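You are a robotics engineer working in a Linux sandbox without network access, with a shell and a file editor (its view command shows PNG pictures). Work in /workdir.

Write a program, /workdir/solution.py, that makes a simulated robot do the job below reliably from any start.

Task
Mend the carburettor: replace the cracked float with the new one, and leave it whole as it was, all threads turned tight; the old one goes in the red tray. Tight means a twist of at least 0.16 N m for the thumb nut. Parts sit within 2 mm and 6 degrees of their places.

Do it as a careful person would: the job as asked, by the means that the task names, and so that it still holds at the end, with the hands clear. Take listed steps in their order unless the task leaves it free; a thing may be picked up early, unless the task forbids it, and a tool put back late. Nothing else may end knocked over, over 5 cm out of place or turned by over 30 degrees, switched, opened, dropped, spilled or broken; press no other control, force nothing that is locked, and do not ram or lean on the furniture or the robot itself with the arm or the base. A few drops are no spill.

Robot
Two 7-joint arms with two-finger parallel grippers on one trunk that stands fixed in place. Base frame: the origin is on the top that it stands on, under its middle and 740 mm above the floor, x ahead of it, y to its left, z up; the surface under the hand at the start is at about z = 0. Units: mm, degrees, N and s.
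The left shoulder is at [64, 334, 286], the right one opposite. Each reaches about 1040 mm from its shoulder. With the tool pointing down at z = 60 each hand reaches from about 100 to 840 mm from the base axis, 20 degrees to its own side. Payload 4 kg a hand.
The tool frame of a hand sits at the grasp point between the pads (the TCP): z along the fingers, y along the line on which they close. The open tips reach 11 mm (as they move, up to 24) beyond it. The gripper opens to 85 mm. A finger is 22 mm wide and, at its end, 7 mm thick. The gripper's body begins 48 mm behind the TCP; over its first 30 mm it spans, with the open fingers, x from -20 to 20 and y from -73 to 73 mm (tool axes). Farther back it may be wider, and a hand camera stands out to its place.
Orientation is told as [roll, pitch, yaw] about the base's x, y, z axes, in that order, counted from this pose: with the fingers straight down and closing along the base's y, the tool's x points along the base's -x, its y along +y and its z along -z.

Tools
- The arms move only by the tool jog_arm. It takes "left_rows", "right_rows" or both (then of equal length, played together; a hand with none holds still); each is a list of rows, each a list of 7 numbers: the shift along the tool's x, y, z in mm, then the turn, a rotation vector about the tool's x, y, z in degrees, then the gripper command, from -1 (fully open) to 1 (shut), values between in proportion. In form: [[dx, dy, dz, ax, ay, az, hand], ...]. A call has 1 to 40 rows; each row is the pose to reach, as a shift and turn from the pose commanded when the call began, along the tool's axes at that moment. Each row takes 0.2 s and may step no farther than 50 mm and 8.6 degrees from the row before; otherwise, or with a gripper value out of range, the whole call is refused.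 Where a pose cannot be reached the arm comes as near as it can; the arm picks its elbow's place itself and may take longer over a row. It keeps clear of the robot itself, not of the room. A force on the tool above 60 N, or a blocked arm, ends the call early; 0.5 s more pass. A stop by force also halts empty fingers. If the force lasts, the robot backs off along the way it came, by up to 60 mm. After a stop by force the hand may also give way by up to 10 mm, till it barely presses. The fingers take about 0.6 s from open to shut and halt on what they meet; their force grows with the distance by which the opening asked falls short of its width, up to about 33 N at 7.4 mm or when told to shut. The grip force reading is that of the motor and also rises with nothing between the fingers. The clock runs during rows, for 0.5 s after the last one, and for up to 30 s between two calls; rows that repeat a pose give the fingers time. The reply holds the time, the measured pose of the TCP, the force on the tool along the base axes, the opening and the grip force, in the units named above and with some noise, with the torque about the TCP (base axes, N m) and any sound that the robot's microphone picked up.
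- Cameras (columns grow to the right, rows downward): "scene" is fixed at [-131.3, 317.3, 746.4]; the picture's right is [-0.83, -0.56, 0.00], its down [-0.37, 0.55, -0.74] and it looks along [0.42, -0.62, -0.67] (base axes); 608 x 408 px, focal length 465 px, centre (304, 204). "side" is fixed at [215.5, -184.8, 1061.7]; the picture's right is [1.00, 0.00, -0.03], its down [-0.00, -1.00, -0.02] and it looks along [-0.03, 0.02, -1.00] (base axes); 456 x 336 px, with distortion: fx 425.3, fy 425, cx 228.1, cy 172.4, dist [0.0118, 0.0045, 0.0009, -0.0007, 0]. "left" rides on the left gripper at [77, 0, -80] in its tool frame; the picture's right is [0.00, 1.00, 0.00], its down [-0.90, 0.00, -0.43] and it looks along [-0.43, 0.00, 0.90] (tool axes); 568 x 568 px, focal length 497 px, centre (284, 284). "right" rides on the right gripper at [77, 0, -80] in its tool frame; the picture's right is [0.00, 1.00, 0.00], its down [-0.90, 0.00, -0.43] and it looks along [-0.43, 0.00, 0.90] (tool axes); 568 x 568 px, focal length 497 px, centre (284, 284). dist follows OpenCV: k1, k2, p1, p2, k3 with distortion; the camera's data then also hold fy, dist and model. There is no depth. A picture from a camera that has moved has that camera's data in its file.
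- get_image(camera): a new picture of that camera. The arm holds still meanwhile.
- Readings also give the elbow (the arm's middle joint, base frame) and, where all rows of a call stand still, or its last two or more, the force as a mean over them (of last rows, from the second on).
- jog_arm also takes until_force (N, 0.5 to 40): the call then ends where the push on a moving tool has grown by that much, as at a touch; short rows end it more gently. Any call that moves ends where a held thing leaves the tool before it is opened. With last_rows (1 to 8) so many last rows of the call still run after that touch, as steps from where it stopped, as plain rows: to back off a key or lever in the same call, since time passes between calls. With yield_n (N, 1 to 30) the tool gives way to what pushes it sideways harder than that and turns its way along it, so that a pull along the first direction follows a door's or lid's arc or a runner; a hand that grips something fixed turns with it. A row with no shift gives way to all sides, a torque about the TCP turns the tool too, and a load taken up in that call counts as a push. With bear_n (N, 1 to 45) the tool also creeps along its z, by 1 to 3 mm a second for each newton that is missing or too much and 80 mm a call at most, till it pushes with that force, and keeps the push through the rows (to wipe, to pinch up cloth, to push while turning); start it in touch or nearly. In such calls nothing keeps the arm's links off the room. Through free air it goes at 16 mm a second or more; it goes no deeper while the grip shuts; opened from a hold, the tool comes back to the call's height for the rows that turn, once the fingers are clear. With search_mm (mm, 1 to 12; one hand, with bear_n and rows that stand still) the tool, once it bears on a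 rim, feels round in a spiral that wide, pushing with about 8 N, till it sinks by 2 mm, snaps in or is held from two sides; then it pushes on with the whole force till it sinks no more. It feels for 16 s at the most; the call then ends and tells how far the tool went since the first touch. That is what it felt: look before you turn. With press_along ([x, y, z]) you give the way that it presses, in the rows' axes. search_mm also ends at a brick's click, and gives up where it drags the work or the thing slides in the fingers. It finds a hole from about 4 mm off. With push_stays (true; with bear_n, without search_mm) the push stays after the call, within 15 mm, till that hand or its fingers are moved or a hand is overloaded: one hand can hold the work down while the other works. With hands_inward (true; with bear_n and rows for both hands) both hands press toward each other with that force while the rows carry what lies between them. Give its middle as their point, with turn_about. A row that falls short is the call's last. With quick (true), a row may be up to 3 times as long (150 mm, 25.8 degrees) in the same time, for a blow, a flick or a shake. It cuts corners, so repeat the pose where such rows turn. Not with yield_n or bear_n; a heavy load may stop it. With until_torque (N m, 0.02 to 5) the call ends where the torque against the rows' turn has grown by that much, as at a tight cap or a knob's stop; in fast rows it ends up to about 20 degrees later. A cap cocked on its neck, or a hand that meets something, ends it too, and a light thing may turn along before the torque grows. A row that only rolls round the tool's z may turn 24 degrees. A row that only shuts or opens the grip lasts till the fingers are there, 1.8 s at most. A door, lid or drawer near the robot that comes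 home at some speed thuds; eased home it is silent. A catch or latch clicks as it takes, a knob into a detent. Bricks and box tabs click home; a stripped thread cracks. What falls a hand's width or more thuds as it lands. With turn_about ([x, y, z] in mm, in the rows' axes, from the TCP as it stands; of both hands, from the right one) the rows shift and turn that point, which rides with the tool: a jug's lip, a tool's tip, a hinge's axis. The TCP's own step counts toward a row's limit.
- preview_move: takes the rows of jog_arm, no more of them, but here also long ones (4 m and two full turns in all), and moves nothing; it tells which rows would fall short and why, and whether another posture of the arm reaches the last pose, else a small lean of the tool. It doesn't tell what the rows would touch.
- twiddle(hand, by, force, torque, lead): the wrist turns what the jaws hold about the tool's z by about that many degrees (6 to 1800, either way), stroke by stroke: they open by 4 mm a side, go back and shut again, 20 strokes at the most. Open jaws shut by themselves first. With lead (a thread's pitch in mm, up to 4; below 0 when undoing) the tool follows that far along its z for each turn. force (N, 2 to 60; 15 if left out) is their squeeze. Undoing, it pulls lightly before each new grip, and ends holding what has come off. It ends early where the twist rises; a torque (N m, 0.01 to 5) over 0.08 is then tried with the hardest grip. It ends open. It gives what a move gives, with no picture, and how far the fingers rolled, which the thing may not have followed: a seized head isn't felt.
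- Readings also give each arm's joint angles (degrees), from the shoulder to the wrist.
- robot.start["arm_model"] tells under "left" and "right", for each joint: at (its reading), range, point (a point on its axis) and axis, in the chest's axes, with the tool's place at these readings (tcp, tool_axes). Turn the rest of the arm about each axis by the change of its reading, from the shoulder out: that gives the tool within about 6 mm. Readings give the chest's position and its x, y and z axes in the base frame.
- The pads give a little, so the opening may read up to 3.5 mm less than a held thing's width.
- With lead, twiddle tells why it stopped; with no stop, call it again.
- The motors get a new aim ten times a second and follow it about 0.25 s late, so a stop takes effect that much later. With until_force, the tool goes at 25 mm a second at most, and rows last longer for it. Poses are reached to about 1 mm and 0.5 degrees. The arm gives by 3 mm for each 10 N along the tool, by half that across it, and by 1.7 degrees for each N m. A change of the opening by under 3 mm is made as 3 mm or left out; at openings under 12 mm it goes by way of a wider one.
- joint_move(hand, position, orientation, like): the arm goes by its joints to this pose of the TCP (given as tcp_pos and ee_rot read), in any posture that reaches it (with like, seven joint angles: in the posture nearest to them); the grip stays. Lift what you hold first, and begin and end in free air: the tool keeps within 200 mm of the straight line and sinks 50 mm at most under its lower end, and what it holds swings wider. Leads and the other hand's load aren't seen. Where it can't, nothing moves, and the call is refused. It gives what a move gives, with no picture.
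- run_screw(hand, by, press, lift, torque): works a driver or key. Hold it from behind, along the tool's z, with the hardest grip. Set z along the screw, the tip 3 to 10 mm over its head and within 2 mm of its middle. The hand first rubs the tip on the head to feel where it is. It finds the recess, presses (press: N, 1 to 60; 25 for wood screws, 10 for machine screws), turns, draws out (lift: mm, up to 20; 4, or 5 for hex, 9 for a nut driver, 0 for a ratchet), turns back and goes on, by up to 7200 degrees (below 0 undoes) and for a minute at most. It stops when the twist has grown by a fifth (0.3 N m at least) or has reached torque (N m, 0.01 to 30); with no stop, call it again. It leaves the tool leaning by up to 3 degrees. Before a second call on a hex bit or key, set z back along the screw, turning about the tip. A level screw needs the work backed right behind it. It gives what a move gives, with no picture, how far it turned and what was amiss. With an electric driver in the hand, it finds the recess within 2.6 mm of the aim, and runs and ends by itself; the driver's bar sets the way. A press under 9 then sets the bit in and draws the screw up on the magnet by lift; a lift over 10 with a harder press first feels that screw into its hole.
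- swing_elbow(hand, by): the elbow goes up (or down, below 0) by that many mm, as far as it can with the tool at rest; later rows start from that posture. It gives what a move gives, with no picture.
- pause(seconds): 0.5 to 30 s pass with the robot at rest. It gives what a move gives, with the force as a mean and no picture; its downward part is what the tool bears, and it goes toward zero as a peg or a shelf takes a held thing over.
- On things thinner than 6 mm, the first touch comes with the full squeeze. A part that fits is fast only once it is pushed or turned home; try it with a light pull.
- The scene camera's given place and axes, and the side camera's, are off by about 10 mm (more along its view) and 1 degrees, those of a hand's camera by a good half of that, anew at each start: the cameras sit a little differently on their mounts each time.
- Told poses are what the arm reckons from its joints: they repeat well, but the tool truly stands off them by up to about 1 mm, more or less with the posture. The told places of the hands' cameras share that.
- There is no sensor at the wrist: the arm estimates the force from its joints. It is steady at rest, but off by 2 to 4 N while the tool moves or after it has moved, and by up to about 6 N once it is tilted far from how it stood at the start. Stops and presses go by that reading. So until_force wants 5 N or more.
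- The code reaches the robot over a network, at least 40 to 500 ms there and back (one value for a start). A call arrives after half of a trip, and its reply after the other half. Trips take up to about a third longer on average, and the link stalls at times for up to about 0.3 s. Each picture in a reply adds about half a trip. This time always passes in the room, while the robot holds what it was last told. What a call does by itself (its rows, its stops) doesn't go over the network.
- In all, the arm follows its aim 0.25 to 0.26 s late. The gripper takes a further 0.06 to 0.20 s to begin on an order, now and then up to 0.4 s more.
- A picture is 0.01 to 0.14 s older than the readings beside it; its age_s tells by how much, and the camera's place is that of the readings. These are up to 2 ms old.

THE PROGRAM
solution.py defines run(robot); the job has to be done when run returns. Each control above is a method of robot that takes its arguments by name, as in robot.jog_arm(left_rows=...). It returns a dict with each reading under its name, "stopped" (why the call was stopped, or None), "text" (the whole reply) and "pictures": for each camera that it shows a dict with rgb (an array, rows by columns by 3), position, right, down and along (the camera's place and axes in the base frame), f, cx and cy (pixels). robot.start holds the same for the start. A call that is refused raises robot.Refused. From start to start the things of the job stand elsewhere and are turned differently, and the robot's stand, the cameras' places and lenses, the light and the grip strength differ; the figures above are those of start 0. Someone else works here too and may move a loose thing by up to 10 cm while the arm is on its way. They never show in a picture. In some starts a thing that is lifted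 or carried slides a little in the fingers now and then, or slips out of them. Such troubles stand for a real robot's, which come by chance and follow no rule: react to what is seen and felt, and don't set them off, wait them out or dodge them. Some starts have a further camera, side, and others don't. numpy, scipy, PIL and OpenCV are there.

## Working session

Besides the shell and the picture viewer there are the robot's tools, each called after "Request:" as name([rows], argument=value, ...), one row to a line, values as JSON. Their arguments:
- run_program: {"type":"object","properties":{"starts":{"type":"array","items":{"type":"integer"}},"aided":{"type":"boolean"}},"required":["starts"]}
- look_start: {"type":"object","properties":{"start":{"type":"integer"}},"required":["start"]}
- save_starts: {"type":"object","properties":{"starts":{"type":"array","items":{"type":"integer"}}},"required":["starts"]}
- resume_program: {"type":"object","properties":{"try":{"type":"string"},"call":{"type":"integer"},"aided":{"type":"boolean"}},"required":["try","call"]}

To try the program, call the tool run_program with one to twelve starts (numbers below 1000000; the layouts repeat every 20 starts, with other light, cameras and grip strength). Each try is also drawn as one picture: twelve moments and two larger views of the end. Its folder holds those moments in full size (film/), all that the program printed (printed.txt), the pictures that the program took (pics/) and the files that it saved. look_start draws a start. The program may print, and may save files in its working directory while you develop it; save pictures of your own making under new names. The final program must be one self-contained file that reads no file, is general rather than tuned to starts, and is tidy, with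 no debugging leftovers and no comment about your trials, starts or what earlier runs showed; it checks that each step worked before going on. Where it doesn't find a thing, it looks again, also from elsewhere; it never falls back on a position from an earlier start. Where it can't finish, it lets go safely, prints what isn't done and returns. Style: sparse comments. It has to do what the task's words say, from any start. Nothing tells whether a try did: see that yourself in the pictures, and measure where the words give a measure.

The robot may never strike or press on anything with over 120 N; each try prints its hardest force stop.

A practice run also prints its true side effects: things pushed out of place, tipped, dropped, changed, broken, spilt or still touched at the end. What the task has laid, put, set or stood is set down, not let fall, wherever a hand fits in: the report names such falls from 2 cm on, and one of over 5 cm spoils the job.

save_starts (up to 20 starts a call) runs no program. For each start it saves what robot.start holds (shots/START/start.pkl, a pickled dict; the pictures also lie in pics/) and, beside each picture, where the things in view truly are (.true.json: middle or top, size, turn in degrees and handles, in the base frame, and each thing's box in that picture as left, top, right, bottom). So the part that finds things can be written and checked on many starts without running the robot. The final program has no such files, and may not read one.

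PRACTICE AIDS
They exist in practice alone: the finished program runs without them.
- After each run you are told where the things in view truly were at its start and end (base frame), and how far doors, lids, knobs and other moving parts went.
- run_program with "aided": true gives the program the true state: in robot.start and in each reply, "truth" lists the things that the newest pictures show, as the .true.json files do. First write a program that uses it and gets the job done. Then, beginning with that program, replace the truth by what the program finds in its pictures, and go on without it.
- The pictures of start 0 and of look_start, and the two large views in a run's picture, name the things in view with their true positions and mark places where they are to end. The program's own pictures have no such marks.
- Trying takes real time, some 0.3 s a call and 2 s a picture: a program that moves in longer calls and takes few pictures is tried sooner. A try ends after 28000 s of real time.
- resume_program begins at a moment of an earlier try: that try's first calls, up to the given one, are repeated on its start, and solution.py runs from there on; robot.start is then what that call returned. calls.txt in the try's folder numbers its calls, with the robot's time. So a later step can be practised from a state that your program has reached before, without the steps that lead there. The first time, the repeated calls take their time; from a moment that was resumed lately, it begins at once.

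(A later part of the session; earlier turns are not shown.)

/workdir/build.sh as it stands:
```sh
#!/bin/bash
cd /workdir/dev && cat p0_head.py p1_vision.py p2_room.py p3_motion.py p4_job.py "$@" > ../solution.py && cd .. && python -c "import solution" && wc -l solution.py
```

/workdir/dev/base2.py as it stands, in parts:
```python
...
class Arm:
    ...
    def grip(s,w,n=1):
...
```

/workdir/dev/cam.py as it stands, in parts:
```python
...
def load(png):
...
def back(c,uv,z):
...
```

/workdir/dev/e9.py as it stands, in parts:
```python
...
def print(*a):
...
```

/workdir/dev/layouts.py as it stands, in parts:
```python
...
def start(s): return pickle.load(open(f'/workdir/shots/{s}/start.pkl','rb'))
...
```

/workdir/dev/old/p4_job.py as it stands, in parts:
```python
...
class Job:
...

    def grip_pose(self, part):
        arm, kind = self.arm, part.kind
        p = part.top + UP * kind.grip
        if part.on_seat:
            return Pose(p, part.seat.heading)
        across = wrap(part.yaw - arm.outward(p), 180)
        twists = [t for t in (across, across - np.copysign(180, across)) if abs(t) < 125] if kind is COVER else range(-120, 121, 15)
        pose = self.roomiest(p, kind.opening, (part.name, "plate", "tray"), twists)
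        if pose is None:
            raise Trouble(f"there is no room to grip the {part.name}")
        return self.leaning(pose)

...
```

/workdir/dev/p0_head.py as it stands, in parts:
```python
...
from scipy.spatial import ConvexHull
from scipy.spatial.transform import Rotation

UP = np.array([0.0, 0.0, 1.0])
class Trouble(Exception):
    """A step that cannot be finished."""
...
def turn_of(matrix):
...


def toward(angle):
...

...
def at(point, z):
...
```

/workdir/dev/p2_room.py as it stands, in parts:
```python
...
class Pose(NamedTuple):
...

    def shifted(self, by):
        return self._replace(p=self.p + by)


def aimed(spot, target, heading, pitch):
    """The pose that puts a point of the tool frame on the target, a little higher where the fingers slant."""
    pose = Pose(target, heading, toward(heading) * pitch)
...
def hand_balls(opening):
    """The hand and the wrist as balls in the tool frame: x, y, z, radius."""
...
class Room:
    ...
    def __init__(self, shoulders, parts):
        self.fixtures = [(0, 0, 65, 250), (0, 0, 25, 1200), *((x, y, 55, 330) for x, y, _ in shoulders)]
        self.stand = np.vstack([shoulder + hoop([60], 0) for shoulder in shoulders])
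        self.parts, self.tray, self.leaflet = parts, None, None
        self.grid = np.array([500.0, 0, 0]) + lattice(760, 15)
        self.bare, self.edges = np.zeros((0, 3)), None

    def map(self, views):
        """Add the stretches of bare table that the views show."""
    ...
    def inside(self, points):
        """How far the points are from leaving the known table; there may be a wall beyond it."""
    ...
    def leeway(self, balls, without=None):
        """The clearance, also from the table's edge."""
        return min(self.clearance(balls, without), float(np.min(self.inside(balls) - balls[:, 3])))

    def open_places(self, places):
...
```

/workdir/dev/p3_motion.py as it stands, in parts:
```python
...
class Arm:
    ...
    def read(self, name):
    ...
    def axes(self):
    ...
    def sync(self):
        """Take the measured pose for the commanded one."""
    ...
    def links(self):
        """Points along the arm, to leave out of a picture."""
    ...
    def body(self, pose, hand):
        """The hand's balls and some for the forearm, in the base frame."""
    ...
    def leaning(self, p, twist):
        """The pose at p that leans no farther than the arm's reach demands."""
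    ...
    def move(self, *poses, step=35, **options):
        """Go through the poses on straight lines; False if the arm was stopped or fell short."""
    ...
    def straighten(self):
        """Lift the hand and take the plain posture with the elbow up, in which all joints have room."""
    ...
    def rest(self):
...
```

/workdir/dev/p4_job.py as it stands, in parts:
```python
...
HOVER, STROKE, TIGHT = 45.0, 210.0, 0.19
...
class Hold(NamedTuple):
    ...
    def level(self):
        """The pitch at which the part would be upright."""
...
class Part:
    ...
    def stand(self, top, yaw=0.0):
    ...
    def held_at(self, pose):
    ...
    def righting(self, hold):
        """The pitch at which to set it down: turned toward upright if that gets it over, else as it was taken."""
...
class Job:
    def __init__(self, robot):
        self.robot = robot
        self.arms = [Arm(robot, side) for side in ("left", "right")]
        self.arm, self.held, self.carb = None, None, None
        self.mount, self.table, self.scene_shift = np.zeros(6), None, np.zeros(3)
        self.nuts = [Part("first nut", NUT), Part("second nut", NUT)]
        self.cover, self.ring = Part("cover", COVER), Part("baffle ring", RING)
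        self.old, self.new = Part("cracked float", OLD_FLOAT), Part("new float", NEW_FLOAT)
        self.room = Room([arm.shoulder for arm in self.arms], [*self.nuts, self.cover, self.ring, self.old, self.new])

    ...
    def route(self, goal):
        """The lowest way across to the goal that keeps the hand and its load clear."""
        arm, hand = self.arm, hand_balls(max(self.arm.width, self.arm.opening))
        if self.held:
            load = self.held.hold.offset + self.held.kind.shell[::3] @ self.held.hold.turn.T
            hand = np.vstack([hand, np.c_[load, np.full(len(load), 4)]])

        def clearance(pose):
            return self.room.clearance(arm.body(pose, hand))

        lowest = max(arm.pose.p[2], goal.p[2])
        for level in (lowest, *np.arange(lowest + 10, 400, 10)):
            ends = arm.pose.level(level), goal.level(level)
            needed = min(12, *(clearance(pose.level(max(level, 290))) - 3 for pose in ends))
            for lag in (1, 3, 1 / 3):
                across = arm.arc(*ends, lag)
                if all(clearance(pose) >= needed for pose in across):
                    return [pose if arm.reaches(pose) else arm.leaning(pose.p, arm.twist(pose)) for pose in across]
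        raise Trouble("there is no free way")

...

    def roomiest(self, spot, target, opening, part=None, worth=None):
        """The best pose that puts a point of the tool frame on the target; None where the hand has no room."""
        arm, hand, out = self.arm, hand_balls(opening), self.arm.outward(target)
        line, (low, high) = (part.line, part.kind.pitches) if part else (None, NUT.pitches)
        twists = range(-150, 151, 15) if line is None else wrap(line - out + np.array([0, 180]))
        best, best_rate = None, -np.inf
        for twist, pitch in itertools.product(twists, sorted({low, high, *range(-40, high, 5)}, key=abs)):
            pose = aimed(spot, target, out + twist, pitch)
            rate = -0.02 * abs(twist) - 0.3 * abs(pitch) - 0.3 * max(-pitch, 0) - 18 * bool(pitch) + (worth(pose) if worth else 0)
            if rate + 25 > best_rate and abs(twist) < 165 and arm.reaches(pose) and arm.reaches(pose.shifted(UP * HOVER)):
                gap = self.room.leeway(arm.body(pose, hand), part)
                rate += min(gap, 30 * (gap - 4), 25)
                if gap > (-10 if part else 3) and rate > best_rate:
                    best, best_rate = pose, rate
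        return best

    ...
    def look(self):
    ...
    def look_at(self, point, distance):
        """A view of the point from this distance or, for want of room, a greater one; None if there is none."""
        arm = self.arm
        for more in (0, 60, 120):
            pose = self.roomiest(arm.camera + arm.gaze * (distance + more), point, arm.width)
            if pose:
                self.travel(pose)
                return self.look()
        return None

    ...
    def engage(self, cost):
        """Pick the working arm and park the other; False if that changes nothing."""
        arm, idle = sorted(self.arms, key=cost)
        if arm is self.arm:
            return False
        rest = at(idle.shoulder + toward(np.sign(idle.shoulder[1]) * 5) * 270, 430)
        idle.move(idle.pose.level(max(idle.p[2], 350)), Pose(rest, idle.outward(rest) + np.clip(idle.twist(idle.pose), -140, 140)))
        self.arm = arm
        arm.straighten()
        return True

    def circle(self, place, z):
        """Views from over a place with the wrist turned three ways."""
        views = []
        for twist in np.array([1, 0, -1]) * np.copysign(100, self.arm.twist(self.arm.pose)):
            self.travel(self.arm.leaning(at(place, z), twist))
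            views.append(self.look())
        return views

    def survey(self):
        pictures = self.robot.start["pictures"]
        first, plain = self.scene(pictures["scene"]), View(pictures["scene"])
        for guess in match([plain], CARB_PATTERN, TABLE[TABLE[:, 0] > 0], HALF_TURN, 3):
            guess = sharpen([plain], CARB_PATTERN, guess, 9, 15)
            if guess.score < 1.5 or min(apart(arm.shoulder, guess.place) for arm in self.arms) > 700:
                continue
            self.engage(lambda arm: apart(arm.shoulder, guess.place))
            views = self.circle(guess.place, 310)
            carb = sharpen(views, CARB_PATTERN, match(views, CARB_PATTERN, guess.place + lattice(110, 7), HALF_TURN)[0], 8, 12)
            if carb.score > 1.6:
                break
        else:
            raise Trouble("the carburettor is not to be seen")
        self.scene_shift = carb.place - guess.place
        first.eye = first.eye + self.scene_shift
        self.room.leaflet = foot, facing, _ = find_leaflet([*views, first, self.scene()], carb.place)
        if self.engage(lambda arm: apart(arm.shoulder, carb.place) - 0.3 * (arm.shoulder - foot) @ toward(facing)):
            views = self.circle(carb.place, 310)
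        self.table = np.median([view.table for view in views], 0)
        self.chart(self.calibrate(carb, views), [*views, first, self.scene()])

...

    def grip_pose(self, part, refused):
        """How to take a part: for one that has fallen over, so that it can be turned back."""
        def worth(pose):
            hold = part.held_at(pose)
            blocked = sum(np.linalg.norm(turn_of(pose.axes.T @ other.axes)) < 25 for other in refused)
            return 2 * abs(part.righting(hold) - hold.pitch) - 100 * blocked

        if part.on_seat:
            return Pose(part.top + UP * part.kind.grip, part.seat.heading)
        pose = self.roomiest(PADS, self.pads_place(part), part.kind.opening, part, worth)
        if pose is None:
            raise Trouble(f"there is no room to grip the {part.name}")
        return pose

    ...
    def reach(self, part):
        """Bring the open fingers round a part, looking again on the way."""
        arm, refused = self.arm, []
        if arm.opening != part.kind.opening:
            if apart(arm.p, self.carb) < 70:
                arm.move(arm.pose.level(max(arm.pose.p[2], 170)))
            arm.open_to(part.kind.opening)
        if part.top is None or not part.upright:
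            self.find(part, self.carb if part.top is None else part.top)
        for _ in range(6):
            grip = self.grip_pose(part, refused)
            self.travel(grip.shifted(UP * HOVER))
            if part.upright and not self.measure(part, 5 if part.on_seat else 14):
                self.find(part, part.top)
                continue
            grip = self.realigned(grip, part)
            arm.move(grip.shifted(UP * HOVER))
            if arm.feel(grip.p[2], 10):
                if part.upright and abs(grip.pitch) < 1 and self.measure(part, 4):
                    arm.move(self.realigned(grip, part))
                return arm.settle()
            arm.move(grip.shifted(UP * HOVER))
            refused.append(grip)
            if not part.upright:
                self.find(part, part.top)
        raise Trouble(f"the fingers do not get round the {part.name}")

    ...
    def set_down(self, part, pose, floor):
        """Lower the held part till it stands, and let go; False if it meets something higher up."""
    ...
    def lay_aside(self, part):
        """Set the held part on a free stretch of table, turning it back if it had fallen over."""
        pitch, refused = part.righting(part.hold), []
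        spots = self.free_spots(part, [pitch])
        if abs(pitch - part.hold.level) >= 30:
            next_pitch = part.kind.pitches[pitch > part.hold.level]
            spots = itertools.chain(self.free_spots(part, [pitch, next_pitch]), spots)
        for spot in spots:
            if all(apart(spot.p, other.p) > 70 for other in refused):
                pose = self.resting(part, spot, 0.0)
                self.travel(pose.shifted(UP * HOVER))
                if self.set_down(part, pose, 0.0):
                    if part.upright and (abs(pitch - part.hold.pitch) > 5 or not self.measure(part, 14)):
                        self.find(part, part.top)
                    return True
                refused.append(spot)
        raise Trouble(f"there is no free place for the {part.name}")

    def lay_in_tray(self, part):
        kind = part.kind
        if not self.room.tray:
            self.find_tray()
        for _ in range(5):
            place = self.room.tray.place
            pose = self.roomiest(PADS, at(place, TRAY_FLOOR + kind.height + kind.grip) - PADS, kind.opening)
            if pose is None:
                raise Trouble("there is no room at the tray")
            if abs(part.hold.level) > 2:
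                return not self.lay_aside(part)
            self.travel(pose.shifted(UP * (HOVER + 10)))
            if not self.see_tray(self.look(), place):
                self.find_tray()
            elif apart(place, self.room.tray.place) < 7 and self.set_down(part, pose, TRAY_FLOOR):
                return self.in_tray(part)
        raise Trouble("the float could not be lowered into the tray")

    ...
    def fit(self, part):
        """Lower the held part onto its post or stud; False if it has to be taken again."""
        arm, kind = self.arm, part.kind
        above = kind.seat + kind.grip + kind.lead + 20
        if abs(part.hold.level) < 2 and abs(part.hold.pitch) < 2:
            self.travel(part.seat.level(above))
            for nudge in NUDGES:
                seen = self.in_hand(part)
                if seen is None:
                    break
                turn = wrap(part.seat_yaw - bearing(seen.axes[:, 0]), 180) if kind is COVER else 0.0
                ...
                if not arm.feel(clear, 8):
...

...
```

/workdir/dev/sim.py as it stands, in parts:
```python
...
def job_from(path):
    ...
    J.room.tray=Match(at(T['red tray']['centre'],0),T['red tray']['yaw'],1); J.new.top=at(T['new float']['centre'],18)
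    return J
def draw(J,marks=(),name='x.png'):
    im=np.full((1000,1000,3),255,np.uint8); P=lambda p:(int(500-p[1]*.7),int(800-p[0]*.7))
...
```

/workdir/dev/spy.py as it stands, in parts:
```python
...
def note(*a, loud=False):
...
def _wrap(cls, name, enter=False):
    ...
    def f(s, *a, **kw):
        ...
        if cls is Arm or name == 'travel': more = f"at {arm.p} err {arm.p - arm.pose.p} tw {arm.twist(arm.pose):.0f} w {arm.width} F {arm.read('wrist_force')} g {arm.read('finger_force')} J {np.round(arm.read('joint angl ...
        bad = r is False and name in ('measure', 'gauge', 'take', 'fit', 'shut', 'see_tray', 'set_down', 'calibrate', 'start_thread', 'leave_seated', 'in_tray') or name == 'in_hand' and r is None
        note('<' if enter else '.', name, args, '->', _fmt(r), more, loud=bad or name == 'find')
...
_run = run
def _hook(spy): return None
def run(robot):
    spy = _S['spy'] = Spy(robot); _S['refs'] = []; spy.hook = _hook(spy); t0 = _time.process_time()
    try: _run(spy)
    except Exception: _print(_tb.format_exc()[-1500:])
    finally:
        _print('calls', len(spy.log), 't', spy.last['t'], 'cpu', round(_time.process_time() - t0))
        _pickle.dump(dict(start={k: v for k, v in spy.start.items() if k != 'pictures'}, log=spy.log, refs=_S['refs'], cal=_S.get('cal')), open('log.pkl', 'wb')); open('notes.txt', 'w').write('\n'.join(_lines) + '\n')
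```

View /workdir/runs/021_start6/film.png

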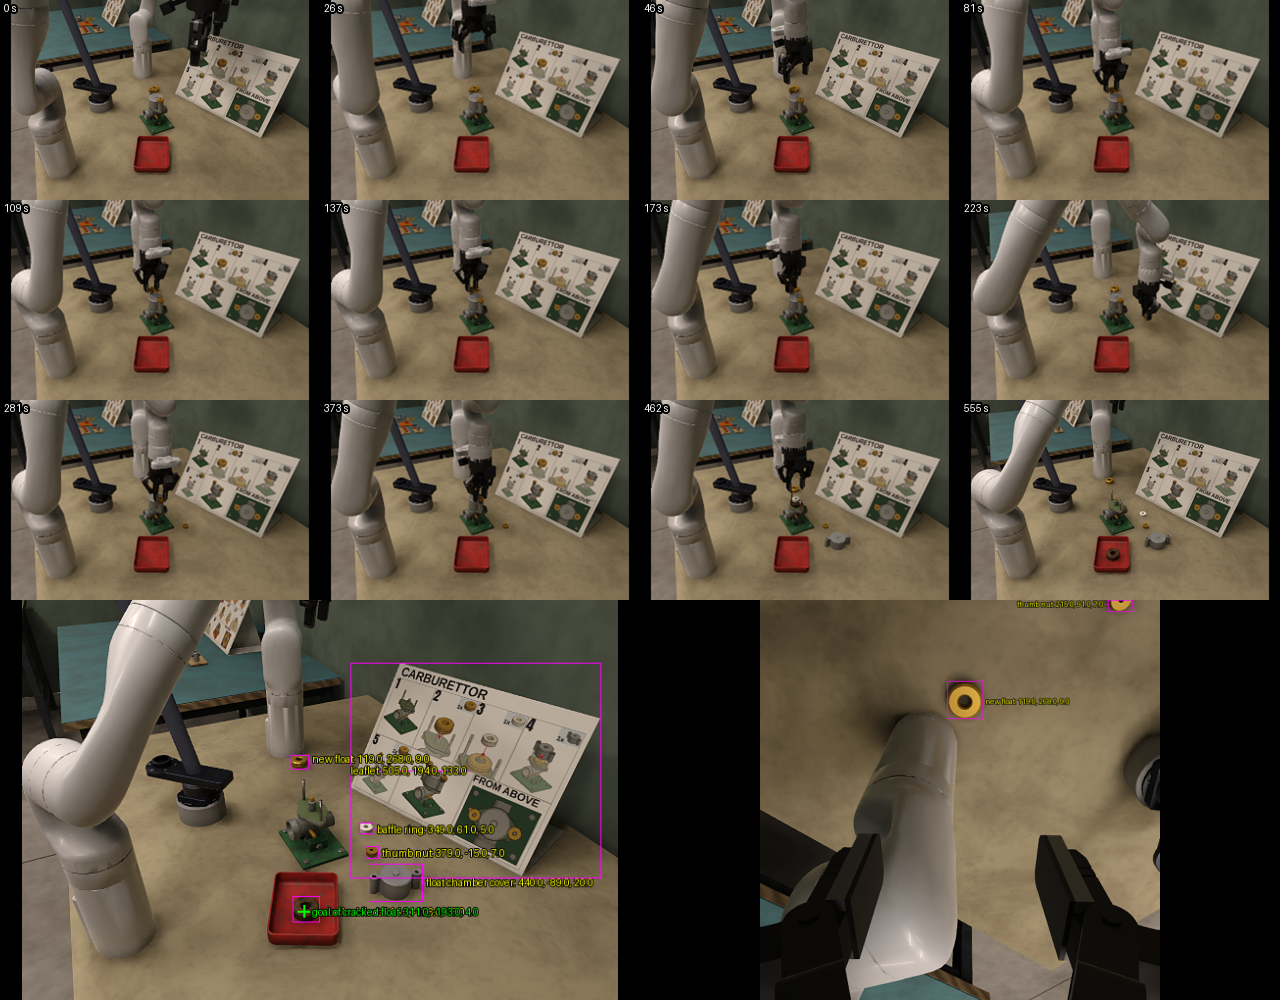

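```bash
cd /workdir && python - <<'EOF'
import pickle, numpy as np, glob
np.set_printoptions(precision=0,suppress=True,linewidth=200)
for p in sorted(glob.glob('/workdir/runs/021_*')):
    D=pickle.load(open(f'{p}/log.pkl','rb'))
    if not D['cal']: continue
    side=D['cal']['side']
    L=[e['out'] for e in D['log'][20:] if e['call']=='jog_arm']
    J=np.array([o[side+'_joint angles'] for o in L]); E=np.array([o[side+'_elbow'] for o in L])
    jm=[e for e in D['log'] if e['call']=='joint_move']
    print(p[-8:],side,J.min(0),J.max(0),'last',J[-1],'mast gap',np.hypot(E[:,0],E[:,1]).min().round(), 'jm',[(np.round(np.array(e['out'][e['kw']['hand']+'_ee_rot'])-e['kw']['orientation'],1).tolist(),np.round(np.array(e['out'][e['kw']['hand']+'_tcp_pos'])-e['kw']['position'],1).tolist()) for e in jm][:1], L[-5][side+'_ee_rot'])
EOF
cut -c1-230 runs/021_start15/notes.txt | sed -n '/x fit first nut/,/fit first nut -> True/p' | head -75
```

```text
_start11 left [ 15.  35. -37.  40. -15.  33. -99.] [ 50.  68.  20. 107.  29.  96.  94.] last [ 45.  38.  17.  55. -10.  89. -99.] mast gap 275.0 jm [([-0.2, -0.1, 0.2], [-0.1, 0.2, -0.3])] [0.1, -0.2, -112.5]
_start12 right [  -8.    5.  -57.  104.   -5.   12. -103.] [ 56.  43.  10. 137.  36.  72. 101.] last [ -4.   5. -43. 104.   4.  72. 101.] mast gap 241.0 jm [([0.0, -0.1, 0.1], [0.1, 0.3, -0.3])] [0.2, -0.1, -38.5]
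_start13 right [  9.  30. -41.  23. -21.  38. -95.] [ 61.  75.  29. 100.  27.  86.  92.] last [ 22.  32. -41.  72.  20.  83.  90.] mast gap 217.0 jm [([0.2, -0.2, 0.1], [0.1, 0.3, 0.3])] [0.0, 0.1, -30.2]
_start14 left [   9.   27.  -48.   29.  -22.    9. -102.] [ 53.  73.  30. 127.  36.  81.  93.] last [  42.   27.    9.   72.   -4.   81. -101.] mast gap 252.0 jm [([0.2, 0.0, -0.1], [0.2, 0.1, -0.5])] [-0.1, 0.2, -111.5]
_start15 right [ -12.   -7.  -62.   86.  -42.   15. -138.] [ 98.  78.  30. 135.  36.  78. 111.] last [ -4.  -7. -33. 113.  -4.  73. 111.] mast gap 24.0 jm [([0.1, -0.1, 0.2], [0.4, -0.3, -0.3])] [0.2, -0.1, -41.3]
_start16 right [  -1.    3.  -65.   96.   -5.   20. -163.] [ 64.  51.  20. 136.  39.  72.  98.] last [ -1.   7. -56. 104.   6.  72.  98.] mast gap 235.0 jm [([-0.1, 0.0, -0.1], [-0.2, -0.2, -0.3])] [-0.1, -0.1, -25.6]
1_start2 right [ -31.    8.  -64.   61.  -10.   16. -107.] [ 61.  48.  19. 136.  37.  77. 130.] last [-15.   8. -57. 104.   7.  72.  98.] mast gap 223.0 jm [([0.0, 0.2, -0.0], [0.0, -0.1, -0.2])] [-0.1, -0.1, -38.4]
1_start6 right [  14.   15.  -42.   20.   -8.   13. -100.] [ 74.  50.  16. 136.  25. 112.  88.] last [ 73.  47. -10.  24.  -0. 109. -86.] mast gap 158.0 jm [([0.0, 0.1, 0.0], [-0.1, 0.3, -0.2])] [0.0, -14.7, 174.0]
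1_start7 right [ -22.    6.  -50.   67.   -6.   21. -102.] [ 65.  46.  11. 138.  32.  75. 156.] last [  5.   6. -48. 104.   4.  72. 100.] mast gap 218.0 jm [([0.2, -0.1, -0.1], [-0.3, 0.2, -0.1])] [0.1, 0.1, -25.5]
1_start9 right [ 18.  30. -42.  30. -17.  28. -96.] [ 57.  70.  23. 113.  28.  85.  89.] last [ 21.  32. -42.  72.  21.  83.  89.] mast gap 234.0 jm [([0.0, 0.1, -0.1], [0.1, 0.1, 0.3])] [0.3, 0.0, -30.4]
 349  589.4   x fit first nut Slipped()
 350  590.6   > find first nut [268.6 -73.4 176.2]
 351  594.5     . travel P[310.8 -24.1 218.8] h51 l0 p0 -> None at [310.6 -24.  218.8] err [-0.2  0.1 -0. ] tw 0 w 32.0 F [-0.4  0.   0.9] g 0.1 J [ 36  19 -19 103   7  60  -7]
 354  598.3     . travel P[287.7  50.5 126.5] h59 l0 p0 -> None at [287.4  50.3 126.7] err [-0.3 -0.2  0.2] tw 0 w 32.0 F [0.2 2.2 1.1] g 0.1 J [ 46  32 -20 102  14  49 -12]
 356  599.1     . recognise [277.6  36.1   0. ] F[276.   35.6   0. ] t180 s0.99
 356  599.1   < find first nut [268.6 -73.4 176.2] -> None top [276.   35.6   0. ] tilt 180 line None true [276.0, 37.0, 7.0] yaw -37.0 tilt 180
 356  599.1   > take first nut
 356  599.1     > find first nut [276.   35.6   0. ]
 357  602.9       . travel P[278.2 100.5 218.8] h89 l0 p0 -> None at [278.  100.6 218.7] err [-0.2  0.1 -0.1] tw 26 w 32.0 F [1.2 1.3 1. ] g 0.1 J [ 45  31 -28  86  15  67  13]
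 360  607.3       . travel P[286.   54.6 126.5] h60 l0 p0 -> None at [286.1  54.6 126.6] err [0.1 0.  0.1] tw 0 w 32.0 F [ 0.6  0.1 -0.3] g 0.0 J [ 46  32 -20 101  14  49 -12]
 362  608.1       . recognise [276.   40.1   0. ] F[276.1  35.3   0. ] t180 s0.96
 362  608.1     < find first nut [276.   35.6   0. ] -> None top [276.1  35.3   0. ] tilt 180 line None true [276.0, 37.0, 7.0] yaw -37.0 tilt 180
 363  614.5     . travel P[286.   25.2  71.6] h134 l52 p52 -> None at [285.3  25.6  71.7] err [-0.7  0.4  0.1] tw 77 w 32.0 F [-0.2  1.3  0.6] g 0.1 J [-12  73 -62 107  14  39  93]
 365  618.3     . feel 26.6 10 -> True at [286.3  25.8  26.7] err [0.3 0.6 0.1] tw 77 w 32.0 F [ 1.1  1.1 -0.7] g 0.0 J [-11  77 -59 106  16  36  95]
 369  622.2     . settle  -> None at [286.3  25.1  26.9] err [ 0.3 -0.1  0.3] tw 77 w 32.0 F [0.5 1.9 0.9] g 0.0 J [-11  77 -59 106  16  36  95]
 370  623.2     . shut kind -> True at [286.6  24.9  26.7] err [ 0.6 -0.3  0.1] tw 77 w 22.4 F [0.4 2.8 0.8] g 38.7 J [-11  77 -59 106  16  36  95]
 370  623.2   < take first nut -> True 
 370  623.2   > fit first nut
 370  623.2     > lay_aside first nut
 372  634.5       . travel P[343.9 -38.1  69.4] h-43 l42 p-42 -> None at [344.6 -37.7  69.1] err [ 0.7  0.4 -0.3] tw -88 w 22.4 F [ 1.8  2.5 -1.4] g 38.8 J [ 17  47  -3 103 -40  60 -32]
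 374  638.8       . feel 18.4 6 -> False at [344.8 -38.3  27.1] err [ 0.9 -0.2  0. ] tw -88 w 22.4 F [ 0.8 -0.4 -0.8] g 38.2 J [ 16  52  -4 103 -42  55 -28]
 376  641.1       . set_down first nut P[343.9 -38.1  24.4] h-43 l42 p-42 0.0 -> True 
 376  641.1     < lay_aside first nut -> True 
 376  641.1   < fit first nut -> False 
 376  641.1   > take first nut
 376  641.1     > find first nut [324.2 -19.5  14.5]
 377  648.7       . travel P[353.4  38.4 218.8] h65 l0 p0 -> None at [353.9  38.  218.7] err [ 0.5 -0.4 -0.1] tw 13 w 32.0 F [2.6 1.3 1.3] g 0.0 J [ 38  28 -20  88  10  65   4]
 380  652.7       . travel P[339.7 -10.2 126.5] h49 l0 p0 -> None at [339.9 -10.8 125.8] err [ 0.2 -0.6 -0.7] tw 0 w 32.0 F [1.3 0.2 1.1] g 0.2 J [ 38  30 -15 106  10  46  -9]
 382  653.5       . recognise [327.2 -22.5   0. ] F[324.2 -18.8  11.1] t90 s0.79
 382  653.5     < find first nut [324.2 -19.5  14.5] -> None top [324.2 -18.8  11.1] tilt 90 line 135.5770153553844 true [329.0, -23.0, 12.0] yaw -133.0 tilt 90
 383  660.8     . travel P[319.3 -14.   72.1] h-44 l50 p50 -> None at [319.4 -14.1  71.5] err [ 0.1 -0.1 -0.6] tw -95 w 32.0 F [ 3.   3.2 -1. ] g 0.1 J [  98   55   30   99   22   59 -134]
 385  664.5     . feel 27.1 10 -> True at [320.  -13.6  26.9] err [ 0.7  0.4 -0.2] tw -95 w 32.0 F [ 1.7  2.  -1.2] g 0.0 J [  97   61   29   98   20   55 -136]
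 386  665.5     . settle  -> None at [319.2 -14.1  27.1] err [-0.1 -0.1  0. ] tw -95 w 32.0 F [ 1.2  2.2 -1.1] g 0.1 J [  97   61   29   98   20   55 -137]
 387  666.5     . shut kind -> True at [319.2 -14.   27.1] err [-0.1  0.   0. ] tw -95 w 22.8 F [ 1.   2.3 -0.9] g 38.6 J [  97   61   29   98   20   55 -137]
 387  666.5   < take first nut -> True 
 387  666.5   > fit first nut
 387  666.5     > lay_aside first nut
 389  676.7       . travel P[181.  -49.1  69. ] h110 l40 p-40 -> None at [180.  -49.3  69.4] err [-1.  -0.2  0.4] tw 43 w 22.8 F [3.1 1.1 0.5] g 38.1 J [ 65  51 -29 101  34  78  -4]
 391  681.0       . feel 18.0 6 -> False at [180.5 -49.3  25.4] err [-0.5 -0.2  0. ] tw 43 w 22.8 F [0.3 1.8 2.5] g 39.0 J [ 66  56 -27 101  36  73  -6]
 393  683.0       . set_down first nut P[181.  -49.1  24. ] h110 l40 p-40 0.0 -> True 
 393  683.0       > find first nut [185.9 -64.3  14. ]
 394  688.4         . travel P[215.2  -6.4 218.8] h65 l0 p0 -> None at [215.1  -7.2 218.7] err [-0.1 -0.8 -0.1] tw 0 w 31.6 F [1.3 2.  0.1] g 0.1 J [ 39  15 -31 109   9  58  -9]
 397  692.0         . travel P[194.7 -49.1 126.5] h65 l0 p0 -> None at [194.1 -49.4 126.2] err [-0.6 -0.3 -0.3] tw 0 w 31.6 F [ 1.6  1.2 -1.2] g 0.0 J [ 42  20 -28 126  15  38 -16]
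 399  692.7         . recognise [185.9 -64.3   0. ] F[186.2 -64.9  14. ] t0 s1.00
 399  692.7       < find first nut [185.9 -64.3  14. ] -> None top [186.2 -64.9  14. ] tilt 0 line None true [186.0, -64.0, 7.0] yaw 101.0 tilt 0
 399  692.7     < lay_aside first nut -> True 
 399  692.7   < fit first nut -> False 
 399  692.7   > take first nut
 400  696.5     . travel P[186.2 -64.9  71.5] h95 l0 p0 -> None at [185.3 -65.5  71. ] err [-0.9 -0.6 -0.5] tw 30 w 31.6 F [0.9 2.3 0.5] g 0.0 J [ 43  27 -28 132  28  26   0]
 402  697.3     . measure first nut 14 -> True top [186.3 -64.8  14. ] yaw -0.0 s0.81 true [186.0, -64.0, 7.0] yaw 101.0 tilt 0
 404  701.2     . feel 26.5 10 -> True at [186.  -65.5  26.4] err [-0.3 -0.7 -0.1] tw 30 w 31.6 F [1.4 0.3 0.1] g 0.0 J [ 51  34 -17 135  36  16  -6]
 406  702.0     . measure first nut 4 -> True top [186.1 -64.8  14. ] yaw -0.0 s0.96 true [186.0, -64.0, 7.0] yaw 101.0 tilt 0
 411  706.9     . settle  -> None at [185.9 -64.4  27. ] err [-0.2  0.4  0.5] tw 30 w 31.6 F [2.  0.7 1.4] g 0.0 J [ 51  34 -17 134  36  16  -6]
 412  707.9     . shut kind -> True at [185.9 -64.4  27. ] err [-0.2  0.4  0.5] tw 30 w 22.8 F [1.9 0.7 1.6] g 38.9 J [ 51  34 -17 134  36  16  -6]
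 412  707.9   < take first nut -> True 
 412  707.9   > fit first nut
 413  712.4     . travel P[ 270.1 -113.2  176. ] h151 l0 p0 -> None at [ 269.7 -113.   176. ] err [-0.4  0.2  0. ] tw 105 w 22.8 F [1.1 0.7 0.4] g 38.9 J [  1  17 -54 122  18  49  85]
 415  713.2     . in_hand first nut -> F[ 269.5 -113.8  163. ] t0 s1.00 free [ 0.3 -0.8 -0.2] pitch -0.3 s0.99 flat [ 0.1 -0.8 -0. ] s1.00 off [-0.4  0.  13. ] true [270.0, -113.0, 156.0] yaw 157.0 tilt 0
 417  715.8     . feel 159.5 8 -> True at [ 269.7 -111.5  159.9] err [-0.6  0.8  0.4] tw 105 w 22.8 F [ 2.   0.4 -1.1] g 38.6 J [  4  19 -52 124  21  46  82]
 421  719.7     . settle  -> None at [ 270.4 -112.8  160. ] err [ 0.1 -0.5  0.5] tw 105 w 22.8 F [ 1.6  0.9 -0.3] g 38.6 J [  3  19 -52 124  21  46  82]
 423  722.2     . feel 145.0 10 -> False at [ 270.2 -112.2  153.2] err [-0.1  0.1  0. ] tw 105 w 22.8 F [-0.2  1.2  1.3] g 39.1 J [  5  20 -51 124  22  45  81]
 426  728.8     . feel 157.9 7 -> False at [ 269.7 -111.7  152.5] err [-0.6  0.6  0. ] tw -105 w 22.8 F [ 1.9  1.6 -0.1] g 38.6 J [  43   13   -3  125    1   42 -106]
 426  728.8     . start_thread  -> True 
 430  735.1     . gauge first nut -> True top [ 270.1 -113.2  139. ] yaw 0.0 s0.77 true [270.0, -112.0, 132.0] yaw -52.0 tilt 0
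 432  737.0     . shut kind -> True at [ 270.5 -112.3  151.8] err [0.4 0.9 0.3] tw 105 w 22.8 F [ 2.7  3.5 -0.4] g 39.1 J [  6  20 -49 124  21  44  82]
 437  748.3     . gauge first nut -> True top [ 270.1 -113.2  138.6] yaw 0.0 s0.72 true [270.0, -112.0, 132.0] yaw 98.0 tilt 0
 439  750.2     . shut kind -> True at [ 270.6 -112.4  151.2] err [0.5 0.8 0.1] tw 105 w 22.8 F [ 1.7  2.7 -1.5] g 38.5 J [  7  19 -48 124  20  44  83]
 444  761.8     . gauge first nut -> True top [ 270.1 -113.2  138.2] yaw 0.0 s0.59 true [270.0, -112.0, 131.0] yaw -113.0 tilt 0
 446  763.9     . shut kind -> True at [ 270.7 -112.3  150.9] err [0.6 0.9 0.2] tw 105 w 22.8 F [ 4.3  2.7 -0.7] g 39.3 J [  8  19 -47 124  20  44  83]
 451  775.3     . gauge first nut -> True top [ 270.1 -113.2  137.4] yaw 0.0 s0.92 true [270.0, -112.0, 131.0] yaw 37.0 tilt 0
 453  777.5     . shut kind -> True at [ 270.8 -112.4  150.8] err [0.7 0.8 0.9] tw 105 w 22.8 F [ 1.9  3.7 -2.3] g 38.8 J [  8  19 -46 124  20  44  83]
 458  788.8     . gauge first nut -> True top [ 270.1 -113.2  136.7] yaw 0.0 s0.96 true [270.0, -112.0, 130.0] yaw -173.0 tilt 0
 460  790.7     . shut kind -> True at [ 270.4 -112.2  149.6] err [0.3 1.  0.4] tw 105 w 22.8 F [ 2.1  3.  -0.1] g 38.6 J [  9  19 -46 125  20  43  84]
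 465  802.2     . gauge first nut -> True top [ 270.1 -113.2  136.7] yaw 0.0 s0.80 true [270.0, -112.0, 129.0] yaw -24.0 tilt 0
 467  804.3     . shut kind -> True at [ 270.4 -112.3  149.4] err [0.3 0.9 0.2] tw 105 w 22.8 F [2.8 2.4 0. ] g 39.0 J [  9  19 -45 125  20  43  84]
```

```bash
cd /workdir && cat > dev/ed.py <<'EOF'
H,V,R,M,J=(f'/workdir/dev/{n}.py' for n in ('p0_head','p1_vision','p2_room','p3_motion','p4_job'))
def sub(f,a,b):
    s=open(f).read(); assert s.count(a)==1,(f,a,s.count(a)); open(f,'w').write(s.replace(a,b))
def between(f,a,b,new):
    s=open(f).read(); i=s.index(a); j=s.index(b,i); open(f,'w').write(s[:i]+new+s[j:])
EOF
python - <<'EOF'
exec(open('/workdir/dev/ed.py').read())
sub(R,'''    def shifted(self, by):
        return self._replace(p=self.p + by)
''','''    def shifted(self, by):
        return self._replace(p=self.p + by)

    def resembles(self, other):
        return np.linalg.norm(self.p - other.p) < 70 and np.linalg.norm(turn_of(self.axes.T @ other.axes)) < 25
''')
sub(R,"self.parts, self.tray, self.leaflet = parts, None, None","self.parts, self.tray, self.leaflet, self.idle_arm = parts, None, None, None")
sub(R,'''        """The clearance, also from the table's edge."""
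        return min(self.clearance(balls, without), float(np.min(self.inside(balls) - balls[:, 3])))
''','''        """The clearance, also from the table's edge and the idle arm."""
        idle = np.min(cdist(balls[:, :3], self.idle_arm[:, :3]) - self.idle_arm[:, 3], 1)
        return min(self.clearance(balls, without), float(np.min(np.minimum(self.inside(balls), idle) - balls[:, 3])))
''')
sub(H,"from scipy.spatial.transform","from scipy.spatial.distance import cdist\nfrom scipy.spatial.transform")
sub(J,"self.arm, self.held, self.carb = None, None, None","self.arm, self.held, self.carb, self.refused = None, None, None, []")
sub(J,'''        """The lowest way across to the goal that keeps the hand and its load clear."""''','''        """The lowest way across to the goal that keeps the hand and its load clear; None if there is none."""''')
between(J,'''        raise Trouble("there is no free way")''','''    def roomiest''','''        return None

    def travel(self, goal):
        """Go to the goal; False, with a note to avoid it, if the arm does not get there."""
        arm = self.arm
        for _ in range(2):
            across = self.route(goal)
            if across and arm.move(across[0], *across, across[-1], goal):
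                return True
            if across and "force" in (arm.state["stopped"] or ""):
                raise Trouble("the arm met something on its way")
            if "at its end" not in arm.state["text"]:
                break
            arm.straighten()
        self.refused.append(goal)
        return False

''')
sub(J,'''                rate += min(gap, 30 * (gap - 4), 25)''','''                rate += min(gap, 30 * (gap - 4), 25) - 300 * sum(map(pose.resembles, self.refused))''')
sub(J,'''        for more in (0, 60, 120):
            pose = self.roomiest(arm.camera + arm.gaze * (distance + more), point, arm.width)
            if pose:
                self.travel(pose)
                return self.look()
''','''        for more in (0, 0, 60, 120):
            pose = self.roomiest(arm.camera + arm.gaze * (distance + more), point, arm.width)
            if pose and self.travel(pose):
                return self.look()
''')
sub(J,'''        self.arm = arm
        arm.straighten()
''','''        self.arm, self.room.idle_arm = arm, np.vstack([np.insert(idle.links(), 3, 50, 1), idle.body(idle.pose, hand_balls(85))])
        arm.straighten()
''')
between(J,'''        views = []
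        for twist in np.array([1, 0, -1])''','''    def survey''','''        twists = np.array([1, 0, -1]) * np.copysign(100, self.arm.twist(self.arm.pose))
        views = [self.look() for twist in twists if self.travel(self.arm.leaning(at(place, z), twist))]
        if not views:
            raise Trouble("the hand does not get over the carburettor")
        return views

''')
between(J,'''    def grip_pose(self, part, refused):''','''        if part.on_seat:
            return Pose''','''    def grip_pose(self, part):
        """How to take a part: for one that has fallen over, so that it can be turned back."""
        def worth(pose):
            return 2 * abs(part.righting(part.held_at(pose)) - pose.pitch)

''')
sub(J,"        arm, refused = self.arm, []\n        if arm.opening","        arm = self.arm\n        if arm.opening")
sub(J,'''            grip = self.grip_pose(part, refused)
            self.travel(grip.shifted(UP * HOVER))
''','''            grip = self.grip_pose(part)
            if not self.travel(grip.shifted(UP * HOVER)):
                continue
''')
sub(J,"            refused.append(grip)\n","            self.refused.append(grip)\n")
sub(J,'''                self.travel(pose.shifted(UP * HOVER))
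                if self.set_down(part, pose, 0.0):
''','''                if self.travel(pose.shifted(UP * HOVER)) and self.set_down(part, pose, 0.0):
''')
sub(J,'''            self.travel(pose.shifted(UP * (HOVER + 10)))
''','''            if not self.travel(pose.shifted(UP * (HOVER + 10))):
                continue
''')
sub(J,'''        if abs(part.hold.level) < 2 and abs(part.hold.pitch) < 2:
            self.travel(part.seat.level(above))
''','''        if abs(part.hold.level) < 2 and abs(part.hold.pitch) < 2 and self.travel(part.seat.level(above)):
''')
sub('/workdir/dev/spy.py',"('measure', 'gauge', 'take', 'fit',","('measure', 'gauge', 'travel', 'take', 'fit',")
sub('/workdir/dev/sim.py',"    return J\n","""    idle=[a for a in J.arms if a is not J.arm][0]; rest=at(idle.shoulder+toward(np.sign(idle.shoulder[1])*5)*270,430)
    idle.state={**idle.state,idle.side+'_tcp_pos':rest,idle.side+'_elbow':at(idle.shoulder-[45,0,0],704),idle.side+'_ee_rot':[0,0,45*np.sign(rest[1])]}; idle.sync()
    J.room.idle_arm=np.vstack([np.insert(idle.links(), 3, 50, 1), idle.body(idle.pose, hand_balls(85))])
    return J
""")
EOF
./build.sh spy.py
cat > /tmp/a.py <<'EOF'
exec(open('/workdir/dev/sim.py').read())
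J=job_from('/workdir/runs/021_start6'); arm=J.arm
f=lambda q: q and (q.p.round(),round(q.heading),round(arm.twist(q)),round(q.pitch))
for p in ((119,268),(172,202),(100,255),(150,300),(200,330),(70,240)):
    J.new.stand(at(p,18))
    for d in (330,220,280): 
        q=J.roomiest(arm.camera+arm.gaze*d,at(p,9),58); print(p,d,f(q),q and round(J.room.leeway(arm.body(q,hand_balls(58)))))
    try: q=J.grip_pose(J.new); print('   grip',f(q),round(J.room.leeway(arm.body(q,hand_balls(58)),J.new)))
    except Trouble as e: print(e)
EOF
python /tmp/a.py
```

```text
1333 solution.py
(119, 268) 330 (array([160., 218., 228.]), -51, -130, 0) 19
(119, 268) 220 (array([128., 215., 123.]), 99, 16, 35) 31
(119, 268) 280 (array([166., 234., 179.]), -36, -115, -5) 22
   grip (array([128., 257.,  27.]), 129, 46, 50) 26
(172, 202) 330 (array([236., 189., 228.]), -12, -83, 0) 28
(172, 202) 220 (array([176., 219., 129.]), 78, 0, 0) 31
(172, 202) 280 (array([214., 193., 183.]), -12, -85, 0) 31
   grip (array([172., 202.,  26.]), 78, 0, 0) 29
(100, 255) 330 (array([129., 197., 228.]), -64, -146, 0) 19
(100, 255) 220 (array([110., 202., 123.]), 101, 17, 35) 34
(100, 255) 280 (array([161., 214., 174.]), -34, -113, -10) 43
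   grip (array([103., 241.,  27.]), 101, 15, 50) 18
(150, 300) 330 (array([181., 222., 222.]), -68, -146, -5) 40
(150, 300) 220 (array([157., 246., 123.]), 97, 16, 35) 31
(150, 300) 280 (array([177., 232., 174.]), -68, -146, -10) 45
   grip (array([158., 290.,  28.]), 127, 46, 45) 17
(200, 330) 330 (array([202., 296., 239.]), 93, 16, 25) 33
(200, 330) 220 (array([201., 306., 131.]), 93, 16, 20) 26
(200, 330) 280 (array([201., 311., 190.]), 93, 15, 20) 27
   grip (array([200., 330.,  26.]), 48, -30, 0) 30
(70, 240) 330 (array([115., 193., 228.]), -46, -130, 0) 20
(70, 240) 220 (array([ 96., 193., 123.]), 119, 33, 35) 39
(70, 240) 280 (array([112., 228., 183.]), -16, -101, 0) 7
   grip (array([ 76., 229.,  28.]), 119, 31, 45) 19
```

```bash
cd /workdir && cat > dev/inject.py <<'EOF'
_Q, _MAX = {'first nut': .2, 'second nut': .2, 'cover': .35, 'baffle ring': .25, 'cracked float': .3, 'new float': .3}, 4
def _hook(spy):
    rng = np.random.default_rng(int(abs(spy.start['pictures']['scene']['position'][0]) * 100)); done = []
    def hook(name, kw):
        job = _S.get('job')
        if not (name == 'jog_arm' and job and job.held and job.arm.load and spy.tag.endswith('/travel') and len(done) < _MAX): return None
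        key = job.arm.side + '_rows'; rows = kw[key]
        if len(rows) < 5 or rng.random() > _Q[job.held.name] * (0.4 if job.held.name in done else 1): return None
        k = int(rng.integers(2, len(rows) - 1)); rows = [list(r) for r in rows[:k + 2]]
        for r in rows[k:]: r[6] = max(-1.0, 1 - (job.arm.width + 9) / 42.5)
        done.append(job.held.name); o = spy._r.jog_arm(**{key: (rows + [rows[-1]] * 2)[-40:]}); note('INJECT drop', job.held.name, o[job.arm.side + '_tcp_pos'], loud=True)
        return {key: [[0, 0, 0, 0, 0, 0, 1.0]]}
    return hook
EOF
./build.sh spy.py inject.py
```

```text
1346 solution.py
```

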